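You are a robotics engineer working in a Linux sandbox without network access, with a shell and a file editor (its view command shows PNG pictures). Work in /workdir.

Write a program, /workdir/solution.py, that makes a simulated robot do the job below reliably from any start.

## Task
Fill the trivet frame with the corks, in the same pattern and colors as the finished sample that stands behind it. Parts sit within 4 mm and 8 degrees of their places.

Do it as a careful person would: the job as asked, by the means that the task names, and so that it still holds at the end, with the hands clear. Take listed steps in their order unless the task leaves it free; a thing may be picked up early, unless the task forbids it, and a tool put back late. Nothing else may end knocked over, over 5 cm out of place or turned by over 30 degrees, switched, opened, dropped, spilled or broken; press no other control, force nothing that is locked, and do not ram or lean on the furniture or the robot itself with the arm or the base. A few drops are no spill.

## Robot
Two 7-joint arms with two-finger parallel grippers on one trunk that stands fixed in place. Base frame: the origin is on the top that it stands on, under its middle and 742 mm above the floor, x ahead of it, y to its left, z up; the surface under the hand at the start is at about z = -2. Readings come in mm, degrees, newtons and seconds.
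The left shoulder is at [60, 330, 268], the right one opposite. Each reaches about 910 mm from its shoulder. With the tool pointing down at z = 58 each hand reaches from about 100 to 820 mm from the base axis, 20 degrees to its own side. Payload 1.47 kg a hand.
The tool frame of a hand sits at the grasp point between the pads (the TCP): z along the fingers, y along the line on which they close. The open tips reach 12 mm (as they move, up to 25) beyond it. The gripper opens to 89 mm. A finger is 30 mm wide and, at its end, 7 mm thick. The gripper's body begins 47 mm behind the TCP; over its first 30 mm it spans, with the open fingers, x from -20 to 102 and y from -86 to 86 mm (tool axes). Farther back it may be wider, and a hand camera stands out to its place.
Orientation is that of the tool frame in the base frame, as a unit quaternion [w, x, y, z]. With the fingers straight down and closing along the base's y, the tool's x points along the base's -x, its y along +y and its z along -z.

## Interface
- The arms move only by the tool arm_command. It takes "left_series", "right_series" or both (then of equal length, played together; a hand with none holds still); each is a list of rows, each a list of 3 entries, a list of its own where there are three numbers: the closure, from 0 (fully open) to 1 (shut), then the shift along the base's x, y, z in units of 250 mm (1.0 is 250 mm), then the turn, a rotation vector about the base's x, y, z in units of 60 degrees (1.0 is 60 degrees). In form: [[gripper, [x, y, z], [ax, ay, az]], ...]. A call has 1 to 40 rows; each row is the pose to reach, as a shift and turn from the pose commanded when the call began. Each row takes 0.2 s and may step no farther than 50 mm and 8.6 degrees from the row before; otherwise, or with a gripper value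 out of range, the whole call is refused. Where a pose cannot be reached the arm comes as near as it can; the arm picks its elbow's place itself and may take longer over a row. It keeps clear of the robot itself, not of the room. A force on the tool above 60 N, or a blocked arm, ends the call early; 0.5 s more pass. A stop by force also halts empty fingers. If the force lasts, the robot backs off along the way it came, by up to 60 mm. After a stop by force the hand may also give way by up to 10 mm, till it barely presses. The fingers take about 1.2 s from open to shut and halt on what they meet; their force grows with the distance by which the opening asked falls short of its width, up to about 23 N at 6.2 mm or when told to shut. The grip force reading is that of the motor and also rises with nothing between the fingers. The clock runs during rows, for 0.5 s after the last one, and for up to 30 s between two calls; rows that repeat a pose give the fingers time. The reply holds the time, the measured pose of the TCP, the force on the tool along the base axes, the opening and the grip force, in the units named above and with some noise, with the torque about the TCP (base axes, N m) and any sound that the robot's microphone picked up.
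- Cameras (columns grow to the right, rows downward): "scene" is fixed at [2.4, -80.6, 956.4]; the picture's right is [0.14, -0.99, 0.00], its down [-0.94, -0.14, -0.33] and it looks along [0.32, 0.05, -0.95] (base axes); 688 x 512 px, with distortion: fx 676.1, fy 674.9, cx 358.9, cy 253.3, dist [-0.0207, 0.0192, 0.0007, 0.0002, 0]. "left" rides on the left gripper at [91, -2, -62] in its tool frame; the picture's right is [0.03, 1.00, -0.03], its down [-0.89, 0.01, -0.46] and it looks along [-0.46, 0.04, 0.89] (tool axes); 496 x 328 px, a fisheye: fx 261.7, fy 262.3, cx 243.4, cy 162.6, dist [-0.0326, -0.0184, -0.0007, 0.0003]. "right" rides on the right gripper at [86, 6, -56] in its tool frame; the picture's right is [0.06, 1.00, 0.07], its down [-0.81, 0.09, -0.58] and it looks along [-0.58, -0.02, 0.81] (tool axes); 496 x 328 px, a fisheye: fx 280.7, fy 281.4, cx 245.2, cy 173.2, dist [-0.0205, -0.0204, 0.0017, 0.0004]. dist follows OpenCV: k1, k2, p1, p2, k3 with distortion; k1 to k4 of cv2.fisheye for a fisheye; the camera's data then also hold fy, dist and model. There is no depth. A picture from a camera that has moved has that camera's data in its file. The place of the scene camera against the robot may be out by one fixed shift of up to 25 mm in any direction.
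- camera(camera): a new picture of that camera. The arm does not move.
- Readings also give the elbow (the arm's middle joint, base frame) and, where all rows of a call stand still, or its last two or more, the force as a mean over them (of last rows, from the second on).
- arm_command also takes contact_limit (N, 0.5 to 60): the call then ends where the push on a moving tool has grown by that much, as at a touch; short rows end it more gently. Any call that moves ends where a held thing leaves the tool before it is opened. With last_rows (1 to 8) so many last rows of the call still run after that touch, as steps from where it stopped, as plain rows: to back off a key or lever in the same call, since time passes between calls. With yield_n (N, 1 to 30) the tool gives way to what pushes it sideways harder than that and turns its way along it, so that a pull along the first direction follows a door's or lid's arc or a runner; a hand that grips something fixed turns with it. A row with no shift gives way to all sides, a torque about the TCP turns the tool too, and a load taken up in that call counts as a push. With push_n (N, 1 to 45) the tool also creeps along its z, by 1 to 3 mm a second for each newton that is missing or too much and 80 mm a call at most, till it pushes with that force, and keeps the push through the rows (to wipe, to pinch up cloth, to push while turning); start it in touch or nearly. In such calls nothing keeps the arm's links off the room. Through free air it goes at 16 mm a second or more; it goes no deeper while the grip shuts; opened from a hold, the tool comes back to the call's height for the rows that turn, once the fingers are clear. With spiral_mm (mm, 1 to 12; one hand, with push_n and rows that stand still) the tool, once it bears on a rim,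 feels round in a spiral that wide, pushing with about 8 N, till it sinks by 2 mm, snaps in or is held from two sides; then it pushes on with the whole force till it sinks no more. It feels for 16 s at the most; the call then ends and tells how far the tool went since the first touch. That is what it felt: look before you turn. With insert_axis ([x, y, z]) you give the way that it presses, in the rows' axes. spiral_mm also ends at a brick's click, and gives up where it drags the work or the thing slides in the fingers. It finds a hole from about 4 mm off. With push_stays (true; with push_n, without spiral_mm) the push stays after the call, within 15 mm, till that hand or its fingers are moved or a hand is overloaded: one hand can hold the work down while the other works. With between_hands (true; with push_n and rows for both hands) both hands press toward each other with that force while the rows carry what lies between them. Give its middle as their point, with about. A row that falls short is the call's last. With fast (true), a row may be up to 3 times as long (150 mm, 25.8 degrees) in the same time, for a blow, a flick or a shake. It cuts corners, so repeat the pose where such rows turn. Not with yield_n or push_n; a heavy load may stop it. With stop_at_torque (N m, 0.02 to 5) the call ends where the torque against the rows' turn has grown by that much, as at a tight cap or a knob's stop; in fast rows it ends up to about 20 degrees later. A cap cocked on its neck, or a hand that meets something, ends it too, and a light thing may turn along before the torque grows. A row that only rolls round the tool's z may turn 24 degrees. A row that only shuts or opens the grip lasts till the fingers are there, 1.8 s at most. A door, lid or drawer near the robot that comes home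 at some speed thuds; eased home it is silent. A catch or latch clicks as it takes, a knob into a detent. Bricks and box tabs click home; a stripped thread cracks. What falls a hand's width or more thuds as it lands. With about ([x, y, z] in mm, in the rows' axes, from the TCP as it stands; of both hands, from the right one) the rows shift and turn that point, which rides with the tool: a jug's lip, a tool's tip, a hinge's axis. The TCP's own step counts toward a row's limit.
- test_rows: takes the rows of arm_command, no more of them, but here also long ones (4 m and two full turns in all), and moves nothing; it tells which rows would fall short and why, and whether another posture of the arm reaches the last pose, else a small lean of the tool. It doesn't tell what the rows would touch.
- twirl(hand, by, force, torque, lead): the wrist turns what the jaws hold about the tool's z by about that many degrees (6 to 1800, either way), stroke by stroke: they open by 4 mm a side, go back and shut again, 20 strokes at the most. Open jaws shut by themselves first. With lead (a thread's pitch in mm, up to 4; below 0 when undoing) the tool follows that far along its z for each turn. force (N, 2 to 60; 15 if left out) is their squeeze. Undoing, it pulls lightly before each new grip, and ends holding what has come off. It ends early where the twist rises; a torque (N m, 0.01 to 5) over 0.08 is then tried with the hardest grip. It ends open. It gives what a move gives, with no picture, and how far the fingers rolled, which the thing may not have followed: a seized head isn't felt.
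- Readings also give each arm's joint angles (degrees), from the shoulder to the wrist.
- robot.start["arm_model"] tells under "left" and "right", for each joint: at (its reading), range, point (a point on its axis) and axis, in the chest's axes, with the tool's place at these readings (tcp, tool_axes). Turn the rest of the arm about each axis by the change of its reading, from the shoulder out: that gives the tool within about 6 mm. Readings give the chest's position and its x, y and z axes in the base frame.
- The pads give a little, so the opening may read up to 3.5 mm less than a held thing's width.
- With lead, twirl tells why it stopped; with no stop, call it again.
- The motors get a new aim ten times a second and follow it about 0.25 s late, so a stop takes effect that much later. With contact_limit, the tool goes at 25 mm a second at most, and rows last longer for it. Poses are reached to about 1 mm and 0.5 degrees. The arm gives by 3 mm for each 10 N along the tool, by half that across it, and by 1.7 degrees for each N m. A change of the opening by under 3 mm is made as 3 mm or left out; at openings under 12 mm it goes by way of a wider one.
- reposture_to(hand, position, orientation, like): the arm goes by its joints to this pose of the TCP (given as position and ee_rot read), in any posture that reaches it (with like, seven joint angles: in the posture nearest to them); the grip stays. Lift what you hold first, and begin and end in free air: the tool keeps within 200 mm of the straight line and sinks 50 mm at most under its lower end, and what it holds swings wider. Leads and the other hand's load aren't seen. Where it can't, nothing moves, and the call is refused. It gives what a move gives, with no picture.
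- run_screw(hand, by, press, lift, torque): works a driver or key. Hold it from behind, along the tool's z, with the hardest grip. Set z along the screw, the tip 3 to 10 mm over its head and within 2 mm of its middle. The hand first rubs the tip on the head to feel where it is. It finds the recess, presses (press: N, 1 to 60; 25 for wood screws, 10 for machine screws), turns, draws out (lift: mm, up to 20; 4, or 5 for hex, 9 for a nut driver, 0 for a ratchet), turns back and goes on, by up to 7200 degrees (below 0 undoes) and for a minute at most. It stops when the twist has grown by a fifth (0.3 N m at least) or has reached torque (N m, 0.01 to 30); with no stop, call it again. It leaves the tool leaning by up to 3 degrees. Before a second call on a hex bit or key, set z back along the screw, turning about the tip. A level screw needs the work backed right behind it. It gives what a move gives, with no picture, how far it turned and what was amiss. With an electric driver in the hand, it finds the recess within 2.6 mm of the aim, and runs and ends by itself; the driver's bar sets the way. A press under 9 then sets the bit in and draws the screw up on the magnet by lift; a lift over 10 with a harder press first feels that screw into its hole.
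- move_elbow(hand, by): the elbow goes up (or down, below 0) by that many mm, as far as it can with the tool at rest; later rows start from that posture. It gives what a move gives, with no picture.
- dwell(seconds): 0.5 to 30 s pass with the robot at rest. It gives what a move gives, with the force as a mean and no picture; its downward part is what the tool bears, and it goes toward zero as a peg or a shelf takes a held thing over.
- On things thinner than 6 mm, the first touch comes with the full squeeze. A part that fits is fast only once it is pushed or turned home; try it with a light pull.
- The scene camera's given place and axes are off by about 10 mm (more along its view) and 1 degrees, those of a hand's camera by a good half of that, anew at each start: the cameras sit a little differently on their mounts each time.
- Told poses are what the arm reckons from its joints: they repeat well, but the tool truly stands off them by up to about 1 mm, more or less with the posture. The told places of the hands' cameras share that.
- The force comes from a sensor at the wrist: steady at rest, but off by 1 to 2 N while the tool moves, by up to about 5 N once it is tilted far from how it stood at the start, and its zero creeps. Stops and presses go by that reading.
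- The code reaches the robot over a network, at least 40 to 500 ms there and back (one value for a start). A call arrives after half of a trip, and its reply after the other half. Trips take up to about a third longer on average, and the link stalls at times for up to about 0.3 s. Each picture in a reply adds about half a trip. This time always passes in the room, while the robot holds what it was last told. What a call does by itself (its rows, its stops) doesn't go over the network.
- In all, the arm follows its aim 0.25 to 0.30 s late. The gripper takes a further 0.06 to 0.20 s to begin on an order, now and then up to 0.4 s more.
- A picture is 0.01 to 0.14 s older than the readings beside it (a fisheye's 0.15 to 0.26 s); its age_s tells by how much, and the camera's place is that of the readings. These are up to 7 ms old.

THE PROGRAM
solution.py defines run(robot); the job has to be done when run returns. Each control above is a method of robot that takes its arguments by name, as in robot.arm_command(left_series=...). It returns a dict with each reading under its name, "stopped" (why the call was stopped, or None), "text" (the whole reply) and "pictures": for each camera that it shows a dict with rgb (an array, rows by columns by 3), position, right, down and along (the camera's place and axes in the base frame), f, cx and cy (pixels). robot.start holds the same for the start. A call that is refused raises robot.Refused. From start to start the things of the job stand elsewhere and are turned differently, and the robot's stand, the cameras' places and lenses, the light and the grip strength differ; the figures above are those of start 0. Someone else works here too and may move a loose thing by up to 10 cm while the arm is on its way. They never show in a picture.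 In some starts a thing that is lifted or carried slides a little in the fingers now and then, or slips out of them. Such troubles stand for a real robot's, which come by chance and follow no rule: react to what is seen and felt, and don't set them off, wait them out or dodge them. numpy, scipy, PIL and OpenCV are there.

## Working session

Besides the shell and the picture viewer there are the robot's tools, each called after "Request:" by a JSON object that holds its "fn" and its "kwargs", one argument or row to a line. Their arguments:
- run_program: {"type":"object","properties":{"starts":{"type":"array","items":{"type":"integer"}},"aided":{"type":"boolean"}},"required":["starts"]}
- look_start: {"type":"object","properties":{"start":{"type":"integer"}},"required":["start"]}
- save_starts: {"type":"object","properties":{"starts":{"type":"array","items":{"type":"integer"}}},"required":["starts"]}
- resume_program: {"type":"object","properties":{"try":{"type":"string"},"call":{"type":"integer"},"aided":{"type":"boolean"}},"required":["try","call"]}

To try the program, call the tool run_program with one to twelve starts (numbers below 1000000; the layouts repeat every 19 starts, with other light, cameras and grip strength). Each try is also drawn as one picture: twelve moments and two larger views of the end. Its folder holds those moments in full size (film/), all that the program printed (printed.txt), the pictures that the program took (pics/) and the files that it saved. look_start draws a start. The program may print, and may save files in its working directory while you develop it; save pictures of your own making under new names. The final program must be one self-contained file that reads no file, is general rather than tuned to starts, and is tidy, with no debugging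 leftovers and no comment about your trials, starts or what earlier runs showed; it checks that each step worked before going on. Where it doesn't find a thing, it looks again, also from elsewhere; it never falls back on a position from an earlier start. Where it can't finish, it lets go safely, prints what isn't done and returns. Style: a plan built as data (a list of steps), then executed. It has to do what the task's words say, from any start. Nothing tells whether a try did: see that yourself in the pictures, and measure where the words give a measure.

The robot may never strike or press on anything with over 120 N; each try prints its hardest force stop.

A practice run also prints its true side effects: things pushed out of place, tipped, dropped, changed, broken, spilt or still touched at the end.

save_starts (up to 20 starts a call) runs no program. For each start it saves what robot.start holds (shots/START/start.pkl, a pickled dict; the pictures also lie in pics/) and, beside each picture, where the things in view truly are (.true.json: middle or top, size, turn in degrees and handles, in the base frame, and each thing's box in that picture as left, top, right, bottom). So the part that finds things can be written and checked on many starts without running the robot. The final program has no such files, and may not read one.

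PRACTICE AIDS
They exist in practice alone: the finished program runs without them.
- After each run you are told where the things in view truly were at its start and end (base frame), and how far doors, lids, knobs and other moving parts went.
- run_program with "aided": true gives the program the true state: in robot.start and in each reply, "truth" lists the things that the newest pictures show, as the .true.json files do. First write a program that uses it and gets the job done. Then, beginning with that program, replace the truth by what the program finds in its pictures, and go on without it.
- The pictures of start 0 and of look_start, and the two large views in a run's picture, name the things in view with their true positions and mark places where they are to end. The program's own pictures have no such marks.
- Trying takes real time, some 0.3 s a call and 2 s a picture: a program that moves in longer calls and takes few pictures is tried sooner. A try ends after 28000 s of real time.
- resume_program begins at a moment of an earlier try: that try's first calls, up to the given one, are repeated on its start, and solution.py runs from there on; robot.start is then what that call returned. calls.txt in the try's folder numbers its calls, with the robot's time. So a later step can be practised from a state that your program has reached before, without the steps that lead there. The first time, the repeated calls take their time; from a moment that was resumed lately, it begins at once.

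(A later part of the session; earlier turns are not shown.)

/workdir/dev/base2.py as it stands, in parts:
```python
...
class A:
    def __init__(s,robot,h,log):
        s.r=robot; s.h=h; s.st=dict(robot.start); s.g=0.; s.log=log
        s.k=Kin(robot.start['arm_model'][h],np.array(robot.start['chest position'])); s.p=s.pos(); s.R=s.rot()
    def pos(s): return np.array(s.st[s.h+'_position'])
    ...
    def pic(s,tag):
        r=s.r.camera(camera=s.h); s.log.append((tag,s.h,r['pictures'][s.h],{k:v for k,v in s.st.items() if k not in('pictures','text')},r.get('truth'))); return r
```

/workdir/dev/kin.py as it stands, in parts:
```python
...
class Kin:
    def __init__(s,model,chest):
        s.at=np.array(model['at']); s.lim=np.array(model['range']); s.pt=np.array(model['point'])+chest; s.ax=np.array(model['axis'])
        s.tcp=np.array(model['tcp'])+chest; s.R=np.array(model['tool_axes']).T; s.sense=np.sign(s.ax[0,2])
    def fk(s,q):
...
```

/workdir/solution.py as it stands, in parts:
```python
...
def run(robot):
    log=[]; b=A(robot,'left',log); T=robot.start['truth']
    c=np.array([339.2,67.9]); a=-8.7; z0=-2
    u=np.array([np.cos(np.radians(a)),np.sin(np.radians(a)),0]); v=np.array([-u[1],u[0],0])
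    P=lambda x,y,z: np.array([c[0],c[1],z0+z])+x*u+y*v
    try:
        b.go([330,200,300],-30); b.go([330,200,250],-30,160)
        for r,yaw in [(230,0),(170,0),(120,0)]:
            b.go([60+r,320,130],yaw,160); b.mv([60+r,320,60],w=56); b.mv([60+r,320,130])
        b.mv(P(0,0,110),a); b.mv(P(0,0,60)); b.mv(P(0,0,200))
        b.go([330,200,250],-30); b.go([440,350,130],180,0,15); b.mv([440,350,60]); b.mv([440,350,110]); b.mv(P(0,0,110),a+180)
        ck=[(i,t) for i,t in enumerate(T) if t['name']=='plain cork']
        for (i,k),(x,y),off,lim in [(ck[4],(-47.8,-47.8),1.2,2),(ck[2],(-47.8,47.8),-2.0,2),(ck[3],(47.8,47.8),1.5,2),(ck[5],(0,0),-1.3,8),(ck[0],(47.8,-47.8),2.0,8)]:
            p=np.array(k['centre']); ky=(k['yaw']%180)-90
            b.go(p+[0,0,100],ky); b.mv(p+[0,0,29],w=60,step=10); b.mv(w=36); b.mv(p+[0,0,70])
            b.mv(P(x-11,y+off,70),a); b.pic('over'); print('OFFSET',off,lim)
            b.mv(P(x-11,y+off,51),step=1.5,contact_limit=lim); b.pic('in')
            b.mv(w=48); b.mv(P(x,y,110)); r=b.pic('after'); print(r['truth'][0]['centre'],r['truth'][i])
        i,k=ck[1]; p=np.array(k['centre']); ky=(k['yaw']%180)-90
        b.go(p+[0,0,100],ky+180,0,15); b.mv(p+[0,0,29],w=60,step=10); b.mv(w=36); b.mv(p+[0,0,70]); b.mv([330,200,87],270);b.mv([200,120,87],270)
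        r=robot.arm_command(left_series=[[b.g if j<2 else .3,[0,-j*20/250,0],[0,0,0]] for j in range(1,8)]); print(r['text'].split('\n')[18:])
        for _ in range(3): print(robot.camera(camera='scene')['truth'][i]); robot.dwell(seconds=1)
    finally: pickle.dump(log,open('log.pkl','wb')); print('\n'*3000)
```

```bash
cd /workdir
mkdir -p dev/src; cat > dev/src/a_base.py <<'EOF'
"""Fill the trivet frame with corks in the pattern of the finished sample.

Lengths are in mm and angles in degrees, in the robot's base frame unless said otherwise.
Each cork is pinched by the upper part of its flat ends, so that the fingers stay above the
cell's walls while it is lowered between them.
"""
import itertools
import time
from collections import Counter, namedtuple
from dataclasses import dataclass, replace
from functools import cached_property

import cv2
import numpy as np
from scipy import ndimage
from scipy.optimize import least_squares
from scipy.spatial.transform import Rotation

# Proportions of the kit; their common scale is measured on the frame.
CORK_LENGTH, CORK_RADIUS, RING_OFFSET = 45.0, 11.0, 17.5
CELL, PITCH, FRAME_HALF = 46.3, 49.3, 84.45
FLOOR_HEIGHT, DIVIDER_HEIGHT, RIM_HEIGHT = 12.3, 9.0, 12.2
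INNER_HALF = PITCH + CELL / 2
CELLS = list(itertools.product((-1, 0, 1), repeat=2))
BOARD_HEIGHT = 10.0

X, Y, Z = np.eye(3)
Pose = namedtuple("Pose", "position rotation")


class Setback(Exception):
    """A move or a look did not give what was expected; another way may still work."""


class GiveUp(Exception):
    """The job cannot go on."""


# ---------------------------------------------------------------- geometry

def turn(vector):
    """The rotation matrix of a rotation vector."""
    return cv2.Rodrigues(np.radians(np.asarray(vector, float)))[0]


def turn_between(start, end):
    return Rotation.from_matrix(end @ start.T).as_rotvec(degrees=True)


def unit(vectors):
    return vectors / (np.linalg.norm(vectors, axis=-1, keepdims=True) + 1e-12)


def distance(a, b):
    return float(np.linalg.norm(a - b))


def heading(vector):
    return float(np.degrees(np.arctan2(vector[1], vector[0])))


def wrap(angle, period=360.0):
    return (angle + period / 2) % period - period / 2


def lattice(xs, ys, zs=0.0):
    """All points with these coordinates, indexed by x, y and (if there are several) z."""
    points = np.stack(np.meshgrid(xs, ys, zs, indexing="ij"), axis=-1).astype(float)
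    return points[:, :, 0] if np.isscalar(zs) else points


def pointing_down(yaw, lean=0.0):
    """Fingers down with the camera on the side of yaw, then leant about the closing line."""
    return turn(yaw * Z) @ np.diag([1.0, -1.0, -1.0]) @ turn(lean * Y)


def placed(pose, points):
    return np.asarray(points, float) @ pose.rotation.T + pose.position


def seen_from(pose, points):
    return (points - pose.position) @ pose.rotation


def shifted(pose, shift):
    return Pose(pose.position + shift, pose.rotation)


def line(start, end, step=30.0):
    """The poses on the straight way from start (left out) to end."""
    shift, spin = end.position - start.position, turn_between(start.rotation, end.rotation)
    count = int(np.ceil(max(np.linalg.norm(shift) / step, np.linalg.norm(spin) / 8.0, 1.0)))
    return [Pose(start.position + part * shift, turn(part * spin) @ start.rotation)
            for part in np.arange(1, count + 1) / count]


def robust_fit(misses, start, stiffness, spread, rounds=3):
    """Gauss-Newton that discounts misses beyond spread; stiffness ties each value to zero."""
    values = np.array(start, float)
    for _ in range(rounds):
        miss = misses(values)
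        slope = np.array([misses(values + 0.01 * step) - miss for step in np.eye(len(values))]) / 0.01
        weighted = slope / (1 + (miss / spread) ** 2)
        values -= np.linalg.solve(weighted @ slope.T + np.diag(stiffness), weighted @ miss + stiffness * values)
    return values


EOF
cat > dev/src/b_arm.py <<'EOF'
# ---------------------------------------------------------------- arms

FULL_OPENING = 88.8
FINGER_HALF_WIDTH, FINGER_THICKNESS = 15.0, 7.0
LOWEST_ELBOW = 360.0


def tip_reach(opening):
    """How far the fingertips stand beyond the TCP; they swing on an arc."""
    return float(np.interp(opening, [0, 22, 44, 60, 75, 89], [25.0, 25.0, 23.7, 21.1, 17.2, 12.3]))


def hand_outline(opening):
    """Points on the knuckles, body, camera and wrist, in the tool frame."""
    half = opening / 2
    side = [(0, half + 22, -20), (0, half + 42, -50), (38, 50, -65), (-38, 50, -65),
            (75, 20, -60), (102, 20, -47), (125, 20, -78), (40, 40, -250), (-40, 40, -250)]
    return np.vstack([side, np.multiply(side, (1, -1, 1))])


class Arm:
    """One arm: its kinematics, the pose last asked of it and its latest readings."""

    def __init__(self, robot, side):
        self.robot, self.side = robot, side
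        model, chest = robot.start["arm_model"][side], np.array(robot.start["chest position"])
        self.model_joints, self.limits = np.array(model["at"]), np.array(model["range"])
        self.pivots, self.axes = np.array(model["point"]) + chest, np.array(model["axis"])
        self.model_pose = Pose(np.array(model["tcp"]) + chest, np.array(model["tool_axes"]).T)
        self.shoulder = self.pivots[0]
        self.mount = np.zeros(6)
        self.opening = FULL_OPENING
        self.read(robot.start)
        self.aim = self.pose

    def read(self, reply):
        rotation = Rotation.from_quat(reply[f"{self.side}_ee_rot"], scalar_first=True).as_matrix()
        self.pose = Pose(np.array(reply[f"{self.side}_position"]), rotation)
        self.joints = np.array(reply[f"{self.side}_joint angles"])
        self.width = reply[f"{self.side}_width"]

    def forward(self, joints):
        """The tool's pose, its Jacobian and the elbow's place at these joint angles."""
        rotation, shift, pivots, axes = np.eye(3), np.zeros(3), [], []
        for pivot, axis, angle in zip(self.pivots, self.axes, joints - self.model_joints):
            pivots.append(rotation @ pivot + shift)
            axes.append(rotation @ axis)
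            rotation = rotation @ turn(axis * angle)
            shift = pivots[-1] - rotation @ pivot
        pose = Pose(rotation @ self.model_pose.position + shift, rotation @ self.model_pose.rotation)
        axes = np.array(axes)
        jacobian = np.hstack([np.radians(np.cross(axes, pose.position - pivots)), 4 * axes]).T
        return pose, jacobian, pivots[3]

    def miss(self, joints, goal):
        pose = self.forward(joints)[0]
        return np.r_[pose.position - goal.position, 4 * turn_between(goal.rotation, pose.rotation)]

    def posture(self, goal):
        """Elbow-up joint angles for a pose, well inside the joints' ranges, or None."""
        sense, bearing = np.sign(self.axes[0, 2]), heading(goal.position - self.shoulder)
        roll = sense * wrap(bearing - heading(goal.rotation[:, 0]))
        natural = np.array([sense * bearing, -10, 0, 140, 0, 40, roll])
        pull = np.array([6, 2, 20, 2, 10, 2, 10]) * 1e-3
        margin = np.array([20, 20, 20, 8, 20, 20, 15])
        low, high = self.limits[:, 0] + margin, self.limits[:, 1] - margin
        joints = least_squares(lambda q: np.r_[self.miss(q, goal), pull * (q - natural)],
                               np.clip(natural, low + 1, high - 1),
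                               lambda q: np.vstack([self.forward(q)[1], np.diag(pull)]),
                               bounds=(low, high), max_nfev=40, ftol=1e-3).x
        easy = joints[3] > 35 and abs(joints[4]) < 40 and joints[5] > 14
        return joints if easy and np.linalg.norm(self.miss(joints, goal)) < 1 else None

    def follow(self, joints, path):
        """The joint angles after following a path with the least joint motion, or None at a limit."""
        for goal in path:
            for _ in range(3):
                _, jacobian, elbow = self.forward(joints)
                joints = joints - np.linalg.pinv(jacobian) @ self.miss(joints, goal)
            inside = (joints > self.limits[:, 0] + 2).all() and (joints < self.limits[:, 1] - 2).all()
            if not inside or elbow[2] < LOWEST_ELBOW or np.linalg.norm(self.miss(joints, goal)) > 1:
                return None
        return joints

    def play(self, path, guard=None):
        """Follow a path row by row. True if it ran to its end, False if it was stopped."""
        options = {"contact_limit": guard} if guard else {}
        closure = float(np.clip(1 - self.opening / FULL_OPENING, 0, 1))
        while path:
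            rows = []
            for pose in path[:40]:
                spin = turn_between(self.aim.rotation, pose.rotation)
                if np.linalg.norm(spin) > 160:
                    break
                rows.append([closure, ((pose.position - self.aim.position) / 250).tolist(), (spin / 60).tolist()])
            way, path = [self.aim] + path[:len(rows)], path[len(rows):]
            reply = self.robot.arm_command(**{f"{self.side}_series": rows}, **options)
            self.read(reply)
            self.aim = way[-1]
            if reply["stopped"]:
                passed = [pose for a, b in zip(way, way[1:]) for pose in [a] + line(a, b, 0.2)]
                self.aim = min(passed, key=lambda pose: distance(pose.position, self.pose.position))
                if "measured" in reply["stopped"] or not self.is_at_aim():
                    self.aim = self.pose
                return False
            if not self.is_at_aim():
                self.aim = self.pose
                raise Setback(f"the {self.side} arm fell short of its aim")
        return True

    def is_at_aim(self):
        return (distance(self.aim.position, self.pose.position) < 3
                and np.linalg.norm(turn_between(self.aim.rotation, self.pose.rotation)) < 2)

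    def move(self, goal, step=20.0, guard=None):
        """Go straight to a pose; with guard, stop at a touch of that force."""
        if self.follow(self.joints, line(self.aim, goal)) is None:
            raise Setback(f"the {self.side} arm cannot go straight there")
        return self.play(line(self.aim, goal, step), guard)

    def swing(self, goal, joints):
        """Go to a pose by the joints, ending in this posture."""
        orientation = Rotation.from_matrix(goal.rotation).as_quat(scalar_first=True)
        try:
            reply = self.robot.reposture_to(hand=self.side, position=goal.position.tolist(),
                                            orientation=orientation.tolist(), like=joints.tolist())
        except self.robot.Refused as refusal:
            raise Setback(f"the {self.side} arm: {refusal}") from refusal
        self.read(reply)
        self.aim = goal
        if not self.is_at_aim():
            self.aim = self.pose
        return self.aim is goal

    def set_fingers(self, opening):
        if opening != self.opening:
            self.opening = opening
            self.play([self.aim])

    def look(self):
        """A picture from the hand's camera, taken once the arm has come to rest."""
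        time.sleep(0.3)
        picture = self.robot.camera(camera=self.side)["pictures"][self.side]
        return View(picture, self.mount, self.pose, self.width)


EOF
cat > dev/src/c_view.py <<'EOF'
# ---------------------------------------------------------------- pictures

PROFILE_STEP = 0.25


def warmth(rgb):
    """High on wood and cork, near zero on the table and the cells' floor, in light and shade."""
    return (rgb[..., 0] - rgb[..., 2]) / (rgb[..., 0] + rgb[..., 2] + 12)


def staining(rgb):
    """Positive on a wine-stained cork, about zero or less on everything else in the kit."""
    return (rgb[..., 0] + 2 * rgb[..., 2] - 3 * rgb[..., 1]) / (rgb.sum(-1) + 18)


def sample(image, pixels):
    flat = pixels.reshape(-1, pixels.shape[-2], 2).astype(np.float32)
    values = cv2.remap(image, flat, None, cv2.INTER_CUBIC, borderMode=cv2.BORDER_REPLICATE)
    return values.reshape(pixels.shape[:-1] + image.shape[2:])


class View:
    """A picture with its camera; mount corrects the camera's told place and axes."""

    def __init__(self, picture, mount=np.zeros(6), tool=None, opening=FULL_OPENING):
        self.picture, self.tool, self.opening = picture, tool, opening
        self.rgb = np.asarray(picture["rgb"], np.float32)
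        told = Pose(np.array(picture["position"]),
                    np.array([picture["right"], picture["down"], picture["along"]]).T)
        self.camera = Pose(placed(told, mount[:3]), told.rotation @ turn(mount[3:]))

    def project(self, points):
        local = seen_from(self.camera, points)
        flat = local[..., :2] / np.maximum(local[..., 2:], 1.0)
        radius = np.linalg.norm(flat, axis=-1, keepdims=True) + 1e-9
        k = self.picture.get("dist", np.zeros(5))
        if self.picture.get("model") == "fisheye":
            angle = np.arctan(radius)
            flat = flat * angle / radius * np.polyval([k[3], k[2], k[1], k[0], 1], np.minimum(angle, 1.3) ** 2)
        else:
            flat = flat * np.polyval([k[4], k[1], k[0], 1], np.minimum(radius, 1.0) ** 2)
        focal = self.picture["f"], self.picture.get("fy", self.picture["f"])
        return flat * focal + (self.picture["cx"], self.picture["cy"])

    @cached_property
    def usable(self):
        """The pixels that show the room rather than the fingers or the lens's black corners."""
        regions = ndimage.label(cv2.blur(self.rgb, (3, 3)).max(-1) < 9)[0]
        corners = regions[::regions.shape[0] - 1, ::regions.shape[1] - 1]
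        hidden = np.isin(regions, corners[corners > 0]).astype(np.uint8)
        if self.tool is not None:
            half, tip = self.opening / 2, tip_reach(self.opening)
            for side, (width, thickness, end) in itertools.product((-1, 1), [(15, 7, 0), (9, 12, 7), (10, 24, 36)]):
                box = lattice([-width, width], [side * half, side * (half + thickness)], [tip - end, tip - 60])
                self.fill(hidden, placed(self.tool, box), 1)
        return ndimage.binary_erosion(hidden == 0, iterations=3).astype(np.uint8)

    def fill(self, image, points, value):
        pixels = np.round(self.project(points.reshape(-1, 3))).astype(np.int32)
        cv2.fillConvexPoly(image, cv2.convexHull(pixels), value)

    def shows(self, points):
        pixels = np.clip(np.round(self.project(points)), 0, np.array(self.usable.shape[::-1]) - 1).astype(int)
        return self.usable[pixels[..., 1], pixels[..., 0]] > 0

    def colours(self, points):
        return np.maximum(sample(self.rgb, self.project(points)), 0)

    def profiles(self, points, tangents, reach):
        """Colours across edges: the edges' pixels, their normals, the offsets and the colours there."""
        pixels = self.project(points)
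        along = unit(self.project(points + 0.5 * tangents) - pixels)
        normals = along[:, ::-1] * (1, -1)
        offsets = np.arange(-reach - 2.5, reach + 2.6, PROFILE_STEP)
        across = pixels[:, None] + offsets[:, None] * normals[:, None]
        colours = np.mean([sample(self.rgb, across + shift * along[:, None]) for shift in (-1, 0, 1)], axis=0)
        return pixels, normals, offsets, np.maximum(colours, 0)


def derivative(profiles, order=1, blur=0.7):
    return ndimage.gaussian_filter1d(profiles - profiles.mean(1, keepdims=True), blur / PROFILE_STEP,
                                     axis=1, order=order, mode="nearest") / PROFILE_STEP ** order


def strongest(response, offsets, reach):
    """Offset and height of each profile's best peak within reach; nearer peaks are preferred."""
    peaks = (response >= ndimage.maximum_filter1d(response, 3, axis=1)) & (np.abs(offsets) <= reach)
    best = np.argmax(response * peaks * (1 - 0.5 * (offsets / reach) ** 2), axis=1)
    return offsets[best], (response * peaks)[np.arange(len(best)), best]


EOF
cat > dev/src/e_frame.py <<'EOF'
# ---------------------------------------------------------------- the frame

@dataclass(eq=False)
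class Frame:
    """The trivet frame: its pose is that of the middle of its floor."""
    position: np.ndarray
    rotation: np.ndarray
    scale: float
    support: float = 0.0

    @property
    def yaw(self):
        return heading(self.rotation[:, 0])

    @property
    def table(self):
        return self.position[2] - FLOOR_HEIGHT * self.scale

    def at(self, points):
        """Where points given in the kit's proportions lie."""
        return placed(self, self.scale * np.asarray(points, float))

    def top(self, points, grow=0.0):
        """The height of the frame under these points; -inf beside it."""
        local, grow = np.abs(seen_from(self, points)[..., :2]) / self.scale, grow / self.scale
        farthest = local.max(-1)
        on_divider = (np.abs(local - PITCH / 2) < (PITCH - CELL) / 2 + grow).any(-1)
        height = np.select([farthest > FRAME_HALF + grow, farthest > INNER_HALF - grow, on_divider],
                           [-np.inf, RIM_HEIGHT, DIVIDER_HEIGHT], 0.0)
        return self.position[2] + self.scale * height

    def borders(self, eye):
        """Points where wood borders on floor or table as seen from eye, and the ways into the wood."""
        eye = seen_from(self, eye) / self.scale
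        points, inward = [], []
        for out in (X, Y, -X, -Y):
            along = np.cross(Z, out)
            outer_height = RIM_HEIGHT if eye @ out < FRAME_HALF else 0.0
            for place in np.linspace(-0.92, 0.92, 24):
                points.append(FRAME_HALF * (out + place * along) + outer_height * Z)
                inward.append(-out)
            for (row, column), place in itertools.product(CELLS, np.linspace(-0.36, 0.36, 6)):
                wall = row * PITCH + CELL / 2
                height = 0.0 if eye @ out < wall else RIM_HEIGHT if row == 1 else DIVIDER_HEIGHT
                points.append(wall * out + (column * PITCH + place * CELL) * along + height * Z)
                inward.append(out)
        return self.at(points), np.array(inward) @ self.rotation.T


def in_sight(view, points, things):
    """Which points the picture shows with none of these low things in the way."""
    rays = view.camera.position - points
    steps = points[:, None] + np.arange(1.0, 26.0, 1.5)[:, None] * (rays / rays[:, 2:])[:, None]
    visible = view.shows(points)
    for thing in things:
        visible &= (thing.top(steps) < steps[..., 2]).all(1)
    return visible


def fit_frame(view, guess, corks=(), held=None, reaches=(7, 4, 2, 1.5), level=100.0):
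    """Draw a guess of the frame onto its edges; support tells what share of them was found."""
    def moved(change):
        return replace(guess, position=guess.position + change[:3], rotation=turn(change[3:]) @ turn(guess.yaw * Z))

    change = np.zeros(6)
    for reach in reaches:
        frame = moved(change)
        points, inward = frame.borders(view.camera.position)
        visible = in_sight(view, points - 1.5 * inward, [frame, *corks])
        if held is not None:
            visible &= ~held.hides(view, points, 4.0)
        if visible.sum() < 25:
            return replace(guess, support=0.0)
        points, inward = points[visible], inward[visible]
        pixels, normals, offsets, colours = view.profiles(points, np.cross(inward, Z), reach)
        rise = derivative(warmth(colours))
        contrast = np.linalg.norm(derivative(colours) * (0.3, 0.5, 1.0), axis=-1)
        offset, strength = strongest((rise if reach > 2 else contrast) * (rise > 0.015), offsets, reach)
        found = strength > 0
        local, targets = seen_from(frame, points[found]), (pixels + offset[:, None] * normals)[found]

        def misses(change):
            return ((view.project(placed(moved(change), local)) - targets) * normals[found]).sum(1)

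        change = robust_fit(misses, change, np.array([0.01, 0.01, 0.01, 0.01, 0.01, 0.01]) + level * np.array([0, 0, 0, 1, 1, 0]), reach / 4)
    found[found] = np.abs(misses(change)) < 0.9
    crosswise = np.abs(inward @ frame.rotation[:, 0]) > 0.5
    support = min(found[group].sum() / max(group.sum(), 10) for group in (crosswise, ~crosswise))
    return replace(moved(change), support=support)


def spot_frame(view, around, span, scales, filled=()):
    """Rough guesses of the frame near a place, best first; filled lists the cells that hold corks."""
    size = 2.5
    steps = np.arange(-span - 100, span + 100, size)
    ground = around + lattice(steps, steps, DIVIDER_HEIGHT)
    warm = cv2.GaussianBlur(np.clip(warmth(view.rgb), 0, 0.6), (0, 0), 0.8)
    warm = cv2.GaussianBlur(sample(warm, view.project(ground)) * view.shows(ground), (0, 0), 1.0)
    warm += np.indices(warm.shape).sum(0) % 2 * np.float32(0.06)
    patch = lattice(np.arange(-39, 40) * size, np.arange(-39, 40) * size)
    best, guesses = [], []
    options = list(itertools.product(np.arange(0, 360 if filled else 90, 3.0), scales))
    for yaw, scale in options:
        local = (patch @ turn(yaw * Z))[..., :2] / scale
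        wood = np.abs(local).max(-1) < FRAME_HALF
        template = wood.astype(np.float32)
        for cell in CELLS:
            inside = np.abs(local - np.multiply(cell, PITCH)).max(-1) < CELL / 2 - 1
            template[inside] = 0.15 + 0.3 * list(filled).count(cell)
        best.append(cv2.matchTemplate(warm, cv2.GaussianBlur(template, (0, 0), 1.0), cv2.TM_CCOEFF_NORMED))
    match, choice = np.max(best, axis=0), np.argmax(best, axis=0)
    for i, j in zip(*np.nonzero((match == ndimage.maximum_filter(match, 15)) & (match > 0.35))):
        yaw, scale = options[choice[i, j]]
        guesses.append(Frame(ground[i + 39, j + 39] - DIVIDER_HEIGHT * Z, turn(yaw * Z), scale, float(match[i, j])))
    return sorted(guesses, key=lambda frame: -frame.support)[:3]


def turned_like(frame, yaw):
    """The same square frame, described with the quarter turn that brings it nearest to yaw."""
    return replace(frame, rotation=frame.rotation @ turn(90 * round(wrap(yaw - frame.yaw) / 90) * Z))


def solve_mount(views, frames):
    """The camera's mount error and the frame that make sightings from several poses agree.

    Returns the mount, the frame and the largest disagreement that is left."""
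    def misses(values):
        rows = []
        for view, frame in zip(views, frames):
            camera = View(view.picture, values[:6]).camera
            position = placed(camera, seen_from(view.camera, frame.position) * values[10] / frame.scale)
            rotation = camera.rotation @ view.camera.rotation.T @ frame.rotation
            rows.append(np.r_[position - values[6:9], 2.5 * turn_between(turn(values[9] * Z), rotation)])
        return np.array(rows)

    start = np.r_[np.zeros(6), frames[0].position, frames[0].yaw, frames[0].scale]
    values = least_squares(lambda v: np.r_[misses(v).ravel(), 0.06 * v[:3], 0.5 * v[3:6]], start, x_scale="jac").x
    return values[:6], Frame(values[6:9], turn(values[9] * Z), values[10], 1.0), np.abs(misses(values)).max()


def long_rail_evidence(view, frame):
    """For each corner in sight, how much more its joint looks as if the long rails ran along x."""
    evidence = []
    for signs in itertools.product((-1, 1), repeat=2):
        darkness = []
        for along, across in ((X, Y), (Y, X)):
            seam = INNER_HALF * across + (INNER_HALF + np.linspace(3, 9, 5))[:, None] * along
            points = frame.at(seam * (*signs, 0) + RIM_HEIGHT * Z)
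            if view.shows(points).all():
                _, _, offsets, colours = view.profiles(points, frame.rotation @ along, 1.0)
                ridge = derivative(np.log(colours[..., 0] + 12), 2).mean(0)
                darkness.append(ridge[np.abs(offsets) <= 1].max())
        if len(darkness) == 2:
            evidence.append(darkness[0] - darkness[1])
    return evidence


EOF
cat > /tmp/t.py <<'EOF'
import glob,pickle,json,time
exec(''.join(open(f).read() for f in sorted(glob.glob('dev/src/*.py'))))
np.set_printoptions(precision=2,suppress=True,linewidth=200)
class R: pass
R.start=pickle.load(open('shots/0/start.pkl','rb'))
a=Arm(R,'left'); q=np.array([-64,-17,61,143,20,47,162.]); p=a.forward(q)[0]
print(a.follow(q,line(p,shifted(p,-70*Z))), '[-100 -14 99 146 25 34 158]')
q=np.array([29.1, 0.1, 14.1, 146.1, -0.1, 34.0, -145.4]); p=a.forward(q)[0]
print(a.follow(q,line(p,Pose(p.position+65*Z,pointing_down(261)))), [25.0, -9.9, 18.3, 143.2, 4.0, 46.0, -58.8])
L=pickle.load(open('runs/003_start0/log.pkl','rb'))[:12]
V=[];F=[]
for l in L:
    a.read(l[3]); v=View(l[2],a.mount,a.pose,a.width); t=time.time()
    g=spot_frame(v,np.array([339,68,10.]),30,[.94,1.0])
    if not g: print(l[0],'none'); continue
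    f=turned_like(fit_frame(v,g[0],level=.01),-99)
    print(l[0],g[0].position,round(g[0].support,2),f.position,round(f.yaw,2),f.scale,round(f.support,2),np.array(long_rail_evidence(v,f))*100,round(time.time()-t,2)); V.append(v);F.append(f)
print(solve_mount(V,F)); print(solve_mount(V[:7],F[:7]))
for s in range(19):
    d=pickle.load(open(f'shots/{s}/start.pkl','rb')); T=json.load(open(f'shots/{s}/pics/000_scene.true.json'))['things'][0]; t=time.time()
    g=spot_frame(View(d['pictures']['scene']),np.array([330,50,8.]),380,[.94,1.02])
    print(s,T['centre'],[(np.round(x.position[:2]).tolist(),round(x.support,2)) for x in g],round(time.time()-t,2))
EOF
python3 /tmp/t.py
```

```text
None [-100 -14 99 146 25 34 158]
[ 25.43  -9.34  17.67 142.75   3.91  46.23 -58.84] [25.0, -9.9, 18.3, 143.2, 4.0, 46.0, -58.8]
f250 [334.  78.  10.] 0.86 [332.05  76.54  15.7 ] -98.43 0.94 0.94 [11.45  6.   16.36  7.65] 0.2
f140 [331.5  75.5  10. ] 0.88 [332.58  75.1   12.44] -98.49 0.94 0.99 [20.28 18.3  26.38  5.35] 0.19
f75 [331.5  75.5  10. ] 0.73 [332.18  74.64  10.14] -98.53 0.94 0.84 [18.53  2.14 12.57] 0.2
f140b [331.5  60.5  10. ] 0.85 [332.28  61.58  12.83] -98.56 0.94 0.98 [-0.92 13.75 17.01] 0.19
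f75b [331.5  60.5  10. ] 0.72 [332.2   61.38  10.63] -98.48 0.94 0.84 [ 0.65 19.5  15.75] 0.19
f140c [346.5  60.5  10. ] 0.86 [345.94  60.5   12.73] -98.5 0.94 0.98 [21.36 10.49 17.4 ] 0.19
f75c [346.5  60.5  10. ] 0.73 [345.24  61.38  10.62] -98.51 0.94 0.89 [25.62  2.56 22.67] 0.19
ftilt [344.   60.5  10. ] 0.75 [344.12  61.87  15.  ] -98.76 0.94 0.97 [9.11 8.84] 0.19
ftilt2 [346.5  60.5  10. ] 0.58 [344.67  61.64  10.17] -98.4 0.94 0.86 [ 5.48 27.9 ] 0.19
rim [344.   60.5  10. ] 0.52 [343.92  61.85  10.02] -98.5 0.94 0.96 [10.52 14.11] 0.19
floor [349.   60.5  10. ] 0.64 [345.73  61.62   9.51] -98.58 0.94 0.78 [ 4.38 25.9   8.91 28.22] 0.19
div [346.5  60.5  10. ] 0.67 [344.95  61.49  10.26] -98.54 0.94 0.83 [ 6.2  26.55  6.12 27.64] 0.19
(array([-4.27,  5.93, -0.12,  0.01, -0.6 , -0.1 ]), Frame(position=array([339.06,  67.99,   9.87]), rotation=array([[-0.15,  0.99,  0.  ],
       [-0.99, -0.15,  0.  ],
       [ 0.  ,  0.  ,  1.  ]]), scale=np.float64(0.966848717141201), support=1.0), np.float64(1.0252083094484392))
(array([-4.46,  4.87,  1.04, -0.02, -0.55, -0.23]), Frame(position=array([338.98,  68.  ,   7.87]), rotation=array([[-0.15,  0.99,  0.  ],
       [-0.99, -0.15,  0.  ],
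       [ 0.  ,  0.  ,  1.  ]]), scale=np.float64(0.9693935883637853), support=1.0), np.float64(0.5991133432175388))
0 [339.0, 68.0, 10.0] [([348.0, 82.0], 0.88), ([298.0, 92.0], 0.47), ([340.0, 32.0], 0.47)] 0.34
1 [351.0, 196.0, 5.0] [([342.0, 212.0], 0.85), ([355.0, 165.0], 0.48), ([390.0, 225.0], 0.47)] 0.27
2 [331.0, 94.0, 2.0] [([335.0, 92.0], 0.85), ([298.0, 60.0], 0.47), ([372.0, 125.0], 0.47)] 0.27
3 [282.0, -29.0, 11.0] [([262.0, -18.0], 0.86), ([218.0, -45.0], 0.49), ([238.0, 28.0], 0.48)] 0.27
4 [282.0, 225.0, 4.0] [([258.0, 228.0], 0.73), ([308.0, 242.0], 0.5), ([210.0, 212.0], 0.43)] 0.26
5 [263.0, 133.0, 7.0] [([238.0, 118.0], 0.9), ([225.0, 65.0], 0.5), ([188.0, 130.0], 0.5)] 0.27
6 [244.0, 3.0, 5.0] [([242.0, 12.0], 0.89), ([195.0, 30.0], 0.5), ([262.0, 60.0], 0.5)] 0.27
7 [287.0, 94.0, 9.0] [([260.0, 92.0], 0.91), ([208.0, 105.0], 0.49), ([248.0, 40.0], 0.49)] 0.27
8 [274.0, 149.0, 7.0] [([262.0, 138.0], 0.83), ([278.0, 182.0], 0.47), ([215.0, 155.0], 0.46)] 0.29
9 [290.0, 115.0, 6.0] [([275.0, 110.0], 0.9), ([310.0, 142.0], 0.51), ([242.0, 145.0], 0.49)] 0.28
10 [312.0, 114.0, 6.0] [([292.0, 118.0], 0.9), ([342.0, 112.0], 0.51), ([240.0, 122.0], 0.48)] 0.28
11 [327.0, -58.0, 7.0] [([382.0, -252.0], 0.41), ([418.0, 260.0], 0.4), ([415.0, -260.0], 0.38)] 0.27
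12 [312.0, 150.0, 9.0] [([298.0, 160.0], 0.86), ([278.0, 208.0], 0.49), ([345.0, 180.0], 0.48)] 0.28
13 [253.0, 55.0, 3.0] [([245.0, 55.0], 0.86), ([198.0, 62.0], 0.48), ([255.0, 102.0], 0.47)] 0.28
14 [299.0, 56.0, 2.0] [([290.0, 32.0], 0.91), ([248.0, 10.0], 0.52), ([335.0, 55.0], 0.5)] 0.27
15 [316.0, -84.0, 5.0] [([292.0, -92.0], 0.79), ([340.0, -98.0], 0.47), ([242.0, -88.0], 0.46)] 0.28
16 [237.0, 147.0, 5.0] [([222.0, 108.0], 0.8), ([190.0, 145.0], 0.47), ([260.0, 138.0], 0.47)] 0.3
17 [279.0, 251.0, 8.0] [([250.0, 260.0], 0.78), ([198.0, 245.0], 0.49), ([300.0, 275.0], 0.46)] 0.27
18 [267.0, 220.0, 6.0] [([270.0, 198.0], 0.9), ([322.0, 208.0], 0.48), ([220.0, 185.0], 0.48)] 0.28
```

```bash
cd /workdir; python3 - <<'EOF'
p='dev/src/b_arm.py'; s=open(p).read()
old=s[s.index('    def follow'):s.index('    def play')]
new='''    def follow(self, joints, path):
        """The joint angles after following a path with the least joint motion, or None at a limit."""
        for goal in path:
            for _ in range(3):
                _, jacobian, elbow = self.forward(joints)
                miss = self.miss(joints, goal)
                step = -np.linalg.pinv(jacobian) @ miss
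                if abs(joints[6] + step[6]) > max(abs(joints[6]), self.limits[6, 1] - 15):
                    step = np.r_[-np.linalg.pinv(jacobian[:, :6]) @ miss, 0.0]
                joints = joints + step
            inside = (joints > self.limits[:, 0] + 2).all() and (joints < self.limits[:, 1] - 2).all()
            if not inside or elbow[2] < LOWEST_ELBOW or np.linalg.norm(self.miss(joints, goal)) > 1:
                return None
        return joints

'''
open(p,'w').write(s.replace(old,new))
EOF
cat > dev/src/g_cell.py <<'EOF'
# ---------------------------------------------------------------- moving about the table

PARK_HEIGHT = 520.0
OVER_EVERYTHING = 370.0
OVER_THE_KIT = 37.0
MAST = np.array([55.0, 0.0, 0.0])


class Bench:
    """What is known of the table, and how the arms get about over it."""

    def __init__(self, robot):
        self.robot = robot
        self.arms = [Arm(robot, "left"), Arm(robot, "right")]
        self.out = list(self.arms)
        self.frame = self.sample = None

    @property
    def table(self):
        return self.frame.table if self.frame else 0.0

    def skyline(self, points):
        """The height of the tall things under these points."""
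        top = np.full(points.shape[:-1], self.table)
        for foot, radius, height in [(MAST, 80, 130), (0 * MAST, 60, 900)] + [(arm.shoulder, 70, 350) for arm in self.arms]:
            top[np.linalg.norm((points - foot)[..., :2], axis=-1) < radius] = height
        if self.sample:
            return np.maximum(top, self.sample.top(points, 12.0))
        if self.frame:
            return np.maximum(top, np.where(points[..., 0] > self.frame.position[0] + 130, 200.0, top))
        return top

    def headroom(self, arm, pose, holding=False):
        """How far the hand, with its cork if it holds one, stays over everything below it."""
        tips = lattice([-15, 15], [-arm.opening / 2 - 7, arm.opening / 2 + 7], tip_reach(arm.opening) + 20.0 * holding)
        points = placed(pose, np.vstack([hand_outline(arm.opening), tips.reshape(-1, 3)]))
        return float(np.min(points[:, 2] - np.maximum(self.skyline(points), self.table + OVER_THE_KIT)))

    def park(self, arm):
        """Fold an arm up, high over its own side."""
        if arm not in self.out:
            return
        for height in (self.table + 240, OVER_EVERYTHING):
            raised = shifted(arm.aim, (height - arm.aim.position[2]) * Z)
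            if height > arm.aim.position[2] + 5 and arm.follow(arm.joints, line(arm.aim, raised)) is not None:
                arm.move(raised, 45.0)
        goal = Pose(arm.shoulder * (1, 1, 0) + (260, 0, PARK_HEIGHT), pointing_down(0.0))
        if not arm.swing(goal, arm.posture(goal)):
            raise Setback(f"the {arm.side} arm was stopped on its way back")
        self.out.remove(arm)

    def travel(self, arm, goal, holding=False):
        """Take a hand to a pose, as low as is clear; a cork is carried at a gentle pace."""
        for other in self.arms:
            if other is not arm:
                self.park(other)
        self.out = [arm]
        needed = min(12.0, self.headroom(arm, arm.aim, holding), self.headroom(arm, goal, holding)) - 3

        def clear(path):
            return min(self.headroom(arm, pose, holding) for pose in path) >= needed

        def require(arrived):
            if not arrived:
                raise Setback(f"the {arm.side} arm was stopped on its way")

        straight = line(arm.aim, goal, 20.0)
        if len(straight) <= 2 and clear(straight) and arm.follow(arm.joints, straight) is not None:
            return require(arm.play(straight))
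        lowest = min(arm.aim.position[2], goal.position[2])
        for rise in (0, 20, 45, 80, 130, 200):
            start, end = (shifted(pose, max(0, lowest + rise - pose.position[2]) * Z) for pose in (arm.aim, goal))
            up, down = (line(a, b, 20.0) if distance(a.position, b.position) else [] for a, b in ((arm.aim, start), (end, goal)))
            first, last = arm.follow(arm.joints, up + [start]), arm.posture(end)
            if first is None or last is None or arm.follow(last, down) is None:
                continue
            count = 2 + int(max(np.abs(last - first).max() / 7, distance(start.position, end.position) / 20))
            arc = [start] + [arm.forward(joints)[0] for joints in np.linspace(first, last, count)[1:-1]] + [end]
            if not clear(arc):
                continue
            path = up + [pose for a, b in zip(arc, arc[1:]) for pose in line(a, b, 26.0)] + down
            if holding and arm.follow(arm.joints, path) is not None:
                return require(arm.play(path))
            return require(arm.play(up) and arm.swing(end, last) and arm.play(down))
        raise Setback(f"the {arm.side} arm has no clear way there")

    def pose_facing(self, arm, target, yaw, gap):
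        """A pose that points at target from gap away, leaning no more than the arm needs; or None."""
        sideways = unit(np.cross(Z, target - arm.shoulder))
        for lean in (0, 10, 20, 30, -15, -30, 40):
            rotation = turn(lean * sideways) @ pointing_down(yaw)
            pose = Pose(target - gap * rotation[:, 2], rotation)
            if self.headroom(arm, pose) > 12 and arm.posture(pose) is not None:
                return pose
        return None

    def look_at(self, arm, target, yaw, gap):
        """A picture of target with the camera on the side of yaw, or None if the hand can't get there."""
        pose = self.pose_facing(arm, target, yaw, gap)
        if pose is None:
            return None
        try:
            self.travel(arm, pose)
        except Setback as setback:
            print(setback)
            return None
        return arm.look()


EOF
cat > dev/rec.py <<'EOF'


class _Rec:
    def __init__(s, robot):
        s._r = robot; s.start = robot.start; s.Refused = robot.Refused; s.log = [('start', {}, dict(robot.start))]
    def __getattr__(s, name):
        def call(**kw):
            try: r = getattr(s._r, name)(**kw)
            except s.Refused as e:
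                s.log.append((name, kw, str(e))); print('  #REFUSED', name, e); raise
            s.log.append((name, kw, dict(r)))
            extra = [l for l in r.get('text', '').split('\n') if not l.startswith(('t:', 'left', 'right', 'chest', 'taken', 'pictures')) and 'as much as was asked' not in l]
            if extra: print('  #', len(s.log) - 1, name, extra)
            for h in ('left', 'right'):
                if h + '_elbow' in r and r[h + '_elbow'][2] < 400: print('  # elbow', h, r[h + '_elbow'])
            return r
        return call
_run = run
_views = []
_look = Arm.look
def _logged(self):
    v = _look(self); _views.append(dict(call=len(self.robot.log) - 1, side=self.side, mount=self.mount.copy(), tool=tuple(self.pose), opening=self.width, tag=globals().get('_tag'))); return v
Arm.look = _logged
def run(robot):
    import pickle, traceback, builtins
    rec = _Rec(robot)
    np.set_printoptions(precision=1, suppress=True, linewidth=200)
    globals()['print'] = lambda *a: builtins.print(f'[{len(rec.log) - 1}]', *a)
    try: _run(rec)
    except Exception: builtins.print(traceback.format_exc())
    finally:
        pickle.dump((rec.log, _views), open('log.pkl', 'wb')); builtins.print('\n' * 3000)
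EOF
cat > dev/collect.py <<'EOF'
def run(robot):
    global _tag
    b=Bench(robot); T=robot.start['truth']; L,R=b.arms
    for a in b.arms: b.park(a)
    c=np.array(T[0]['centre']); b.frame=Frame(c+[5,5,0],turn(T[0]['yaw']*Z),1.0)
    for a in b.arms:
        V=[];F=[]; _tag='cal'
        for dy,gap in [(-120,150),(-120,80),(0,160),(0,90),(120,80),(120,150)]:
            v=b.look_at(a,b.frame.position,heading(b.frame.position-a.shoulder)+dy,gap)
            if v is None: print('no view',dy,gap); continue
            g=spot_frame(v,b.frame.position,30,[.94,1.0,1.05]); f=turned_like(fit_frame(v,g[0],level=.01),b.frame.yaw); V.append(v);F.append(f)
        ev=np.concatenate([long_rail_evidence(v,f) for v,f in zip(V,F)])
        a.mount,b.frame,e=solve_mount(V,F)
        print(a.side,a.mount,b.frame.position-c,round(b.frame.yaw-T[0]['yaw'],1),round(b.frame.scale*2*FRAME_HALF-T[0]['size'][0],1),round(e,2),np.array([f.support for f in F])*100,'rails',round(np.mean(ev),3),round(np.mean(ev>0),2))
    for a,name,sg in [(R,'stained cork',-1),(L,'plain cork',1)]:
        _tag='sample'; b.look_at(a,b.frame.position+[90,0,0],180,290)
        _tag='survey'
        for t,yaw,gap in [([330,c[1]+sg*200,10],-sg*90,220),([400,c[1]+sg*260,10],-sg*90,160),([260,c[1]+sg*260,10],-sg*90,160)]:
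            if b.look_at(a,np.array(t),yaw,gap) is None: print('no survey view',t)
        ck=[t for t in T if t['name']==name]; my=np.median([t['yaw']%180 for t in ck]); mz=np.median([t['centre'][2] for t in ck])
        ck.sort(key=lambda t:-(abs(wrap(t['yaw']-my,180))+10*abs(t['centre'][2]-mz))); _tag='hover'; a.set_fingers(60)
        for k in ck[:3]:
            p=np.array(k['centre']); y=wrap(k['yaw']+90,180)
            if p[0]>370: y+=180
            if b.look_at(a,p,y,80) is None: print('no hover',p,y)
        a.set_fingers(FULL_OPENING)
    for a in b.arms: b.park(a)
EOF
cat dev/src/*.py dev/collect.py dev/rec.py > solution.py
```

```text
(no output)
```

Request:
{"fn": "run_program", "kwargs": {
  "starts": [4,13,16],
  "aided": true
}}

```text
start 4: the program ran to its end; ended at 83 s after 57 calls; force stops 0; side effects: none; picture: runs/007_start4/film.png
truly, at the start (base frame, mm): trivet frame middle [282.0, 225.0, 4.0], turned -74.0 degrees; plain cork middle [337.0, 462.0, 10.0], turned 100.0 degrees; plain cork middle [323.0, 539.0, 10.0], turned 99.0 degrees; stained cork middle [441.0, -18.0, 13.0], turned 155.0 degrees; stained cork middle [430.0, 59.0, 10.0], turned 91.0 degrees; plain cork middle [286.0, 453.0, 10.0], turned 100.0 degrees; plain cork middle [272.0, 530.0, 10.0], turned 100.0 degrees; stained cork middle [377.0, -18.0, 10.0], turned 91.0 degrees; stained cork middle [375.0, 58.0, 10.0], turned 91.0 degrees; plain cork middle [234.0, 462.0, 12.0], turned -90.0 degrees; plain cork middle [221.0, 521.0, 10.0], turned 100.0 degrees; stained cork middle [323.0, -19.0, 10.0], turned 91.0 degrees; stained cork middle [321.0, 57.0, 10.0], turned 91.0 degrees; plain cork middle [184.0, 435.0, 10.0], turned 100.0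 degrees; plain cork middle [171.0, 512.0, 10.0], turned 100.0 degrees; stained cork middle [259.0, -9.0, 13.0], turned 159.0 degrees
truly, at the end (base frame, mm): trivet frame middle [282.0, 225.0, 4.0], turned -74.0 degrees; plain cork middle [337.0, 462.0, 10.0], turned 100.0 degrees; plain cork middle [323.0, 539.0, 10.0], turned 99.0 degrees; stained cork middle [441.0, -18.0, 13.0], turned 155.0 degrees; stained cork middle [430.0, 59.0, 10.0], turned 91.0 degrees; plain cork middle [286.0, 453.0, 10.0], turned 100.0 degrees; plain cork middle [272.0, 530.0, 10.0], turned 100.0 degrees; stained cork middle [377.0, -18.0, 10.0], turned 91.0 degrees; stained cork middle [375.0, 58.0, 10.0], turned 91.0 degrees; plain cork middle [234.0, 462.0, 12.0], turned -90.0 degrees; plain cork middle [221.0, 521.0, 10.0], turned 100.0 degrees; stained cork middle [323.0, -19.0, 10.0], turned 91.0 degrees; stained cork middle [321.0, 57.0, 10.0], turned 91.0 degrees; plain cork middle [184.0, 435.0, 10.0], turned 100.0 degrees; plain cork middle [171.0, 512.0, 10.0], turned 100.0 degrees; stained cork middle [259.0, -9.0, 13.0], turned 159.0 degrees

start 13: the program ran to its end; ended at 82 s after 57 calls; force stops 0; side effects: none; picture: runs/007_start13/film.png
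truly, at the start (base frame, mm): trivet frame middle [253.0, 55.0, 3.0], turned -100.0 degrees; plain cork middle [459.0, 231.0, 10.0], turned 69.0 degrees; plain cork middle [486.0, 301.0, 10.0], turned 69.0 degrees; stained cork middle [298.0, -180.0, 9.0], turned 81.0 degrees; stained cork middle [308.0, -112.0, 9.0], turned 79.0 degrees; plain cork middle [411.0, 250.0, 10.0], turned 69.0 degrees; plain cork middle [438.0, 320.0, 10.0], turned 69.0 degrees; stained cork middle [244.0, -172.0, 9.0], turned 81.0 degrees; stained cork middle [257.0, -89.0, 9.0], turned -100.0 degrees; plain cork middle [362.0, 269.0, 10.0], turned 69.0 degrees; plain cork middle [389.0, 339.0, 10.0], turned 69.0 degrees; stained cork middle [192.0, -157.0, 9.0], turned -98.0 degrees; stained cork middle [201.0, -93.0, 9.0], turned 81.0 degrees; plain cork middle [314.0, 288.0, 10.0], turned 69.0 degrees; plain cork middle [341.0, 358.0, 10.0], turned 69.0 degrees; stained cork middle [168.0, -157.0, 9.0], turned -90.0 degrees
truly, at the end (base frame, mm): trivet frame middle [253.0, 55.0, 3.0], turned -100.0 degrees; plain cork middle [459.0, 231.0, 10.0], turned 69.0 degrees; plain cork middle [486.0, 301.0, 10.0], turned 69.0 degrees; stained cork middle [298.0, -180.0, 9.0], turned 81.0 degrees; stained cork middle [308.0, -112.0, 9.0], turned 79.0 degrees; plain cork middle [411.0, 250.0, 10.0], turned 69.0 degrees; plain cork middle [438.0, 320.0, 10.0], turned 69.0 degrees; stained cork middle [244.0, -172.0, 9.0], turned 81.0 degrees; stained cork middle [257.0, -89.0, 9.0], turned -100.0 degrees; plain cork middle [362.0, 269.0, 10.0], turned 69.0 degrees; plain cork middle [389.0, 339.0, 10.0], turned 69.0 degrees; stained cork middle [192.0, -157.0, 9.0], turned -98.0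 degrees; stained cork middle [201.0, -93.0, 9.0], turned 81.0 degrees; plain cork middle [314.0, 288.0, 10.0], turned 69.0 degrees; plain cork middle [341.0, 358.0, 10.0], turned 69.0 degrees; stained cork middle [168.0, -157.0, 9.0], turned -90.0 degrees

start 16: the program ran to its end; ended at 89 s after 55 calls; force stops 0; side effects: none; picture: runs/007_start16/film.png
truly, at the start (base frame, mm): trivet frame middle [237.0, 147.0, 5.0], turned -140.0 degrees; plain cork middle [403.0, 408.0, 12.0], turned 102.0 degrees; plain cork middle [559.0, 365.0, 4.0], turned 161.0 degrees; stained cork middle [441.0, -161.0, 15.0], turned -8.0 degrees; stained cork middle [467.0, -103.0, 12.0], turned 74.0 degrees; plain cork middle [355.0, 398.0, 12.0], turned 102.0 degrees; plain cork middle [339.0, 472.0, 12.0], turned 102.0 degrees; stained cork middle [392.0, -165.0, 12.0], turned 74.0 degrees; stained cork middle [414.0, -84.0, 12.0], turned 78.0 degrees; plain cork middle [308.0, 388.0, 12.0], turned 102.0 degrees; plain cork middle [292.0, 461.0, 12.0], turned 102.0 degrees; stained cork middle [338.0, -150.0, 12.0], turned 74.0 degrees; stained cork middle [359.0, -73.0, 12.0], turned 74.0 degrees; plain cork middle [281.0, 393.0, 12.0], turned -79.0 degrees; plain cork middle [245.0, 451.0, 12.0], turned 102.0 degrees; stained cork middle [284.0, -135.0, 12.0], turned 74.0 degrees
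truly, at the end (base frame, mm): trivet frame middle [237.0, 147.0, 5.0], turned -140.0 degrees; plain cork middle [403.0, 408.0, 12.0], turned 102.0 degrees; plain cork middle [559.0, 365.0, 4.0], turned 161.0 degrees; stained cork middle [441.0, -161.0, 15.0], turned -8.0 degrees; stained cork middle [467.0, -103.0, 12.0], turned 74.0 degrees; plain cork middle [355.0, 398.0, 12.0], turned 102.0 degrees; plain cork middle [339.0, 472.0, 12.0], turned 102.0 degrees; stained cork middle [392.0, -165.0, 12.0], turned 74.0 degrees; stained cork middle [414.0, -84.0, 12.0], turned 78.0 degrees; plain cork middle [308.0, 388.0, 12.0], turned 102.0 degrees; plain cork middle [292.0, 461.0, 12.0], turned 102.0 degrees; stained cork middle [338.0, -150.0, 12.0], turned 74.0 degrees; stained cork middle [359.0, -73.0, 12.0], turned 74.0 degrees; plain cork middle [281.0, 393.0, 12.0], turned -79.0 degrees; plain cork middle [245.0, 451.0, 12.0], turned 102.0 degrees; stained cork middle [284.0, -135.0, 12.0], turned 74.0 degrees
```

```bash
cd /workdir; for d in $(ls -d runs/* | tail -3); do echo $d; grep -v '^$' $d/printed.txt | cut -c1-220; done
```

```text
runs/007_start13
[16] left [-2.2 -2.8 -1.7  0.2  0.   0. ] [ 0.4  0.1 -4.2] -0.1 -0.5 0.6 [94.2 96.1 89.  96.1 95.4 88.5] rails 0.052 1.0
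[31] right [-7.4  2.7  1.6 -0.6  0.   0.2] [ 1.1  0.1 -0.1] -0.0 -0.4 0.68 [94.6 95.3 95.  86.4 86.4 92.6] rails 0.063 1.0
[35] no survey view [400, np.float64(-205.0), 10]
[40] no hover [ 308. -112.    9.] -11.0
[50] no survey view [400, np.float64(315.0), 10]
[53] no hover [459. 231.  10.] 159.0
[53] no hover [486. 301.  10.] 159.0
[53] no hover [411. 250.  10.] 159.0
runs/007_start16
[16] left [ 6.7 -4.1 -1.8  0.1  0.1 -0.2] [-0.1 -0.7  0.6] -0.7 -0.8 0.75 [95.5 91.8 82.1 92.6 88.8 92.3] rails 0.054 1.0
[31] right [ 2.   1.5  0.4 -0.2 -0.  -0. ] [-0.6 -1.1 -2.8] -0.4 -0.5 0.88 [96.2 95.1 98.1 96.2 96.2 95.5] rails 0.155 1.0
[35] no survey view [400, np.float64(-113.0), 10]
[39] no hover [ 441. -161.   15.] 262.0
[39] no hover [414. -84.  12.] 168.0
[39] no hover [ 467. -103.   12.] 164.0
[47] no survey view [400, np.float64(407.0), 10]
[51] no hover [559. 365.   4.] 251.0
[51] no hover [281. 393.  12.] 11.0
[51] no hover [403. 408.  12.] 192.0
runs/007_start4
[16] left [-1.5 -2.3 -1.4 -0.8 -0.3 -0.2] [ -0.7  -0.  -10.6] -0.1 -0.6 0.94 [95.1 95.1 96.8 96.  90.3 94. ] rails 0.104 1.0
[31] right [ 1.8  4.2  2.8 -0.2  0.4  0.2] [-0.3 -0.3 -0.5] -0.2 -1.0 0.42 [98.5 92.9 97.2 96.3 94.9 99.2] rails 0.094 0.94
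[35] no survey view [400, np.float64(-35.0), 10]
[40] no hover [441. -18.  13.] 245.0
[40] no hover [430.  59.  10.] 181.0
[48] no survey view [400, np.float64(485.0), 10]
[53] no hover [323. 539.  10.] 9.0
[53] no hover [337. 462.  10.] 10.0
```

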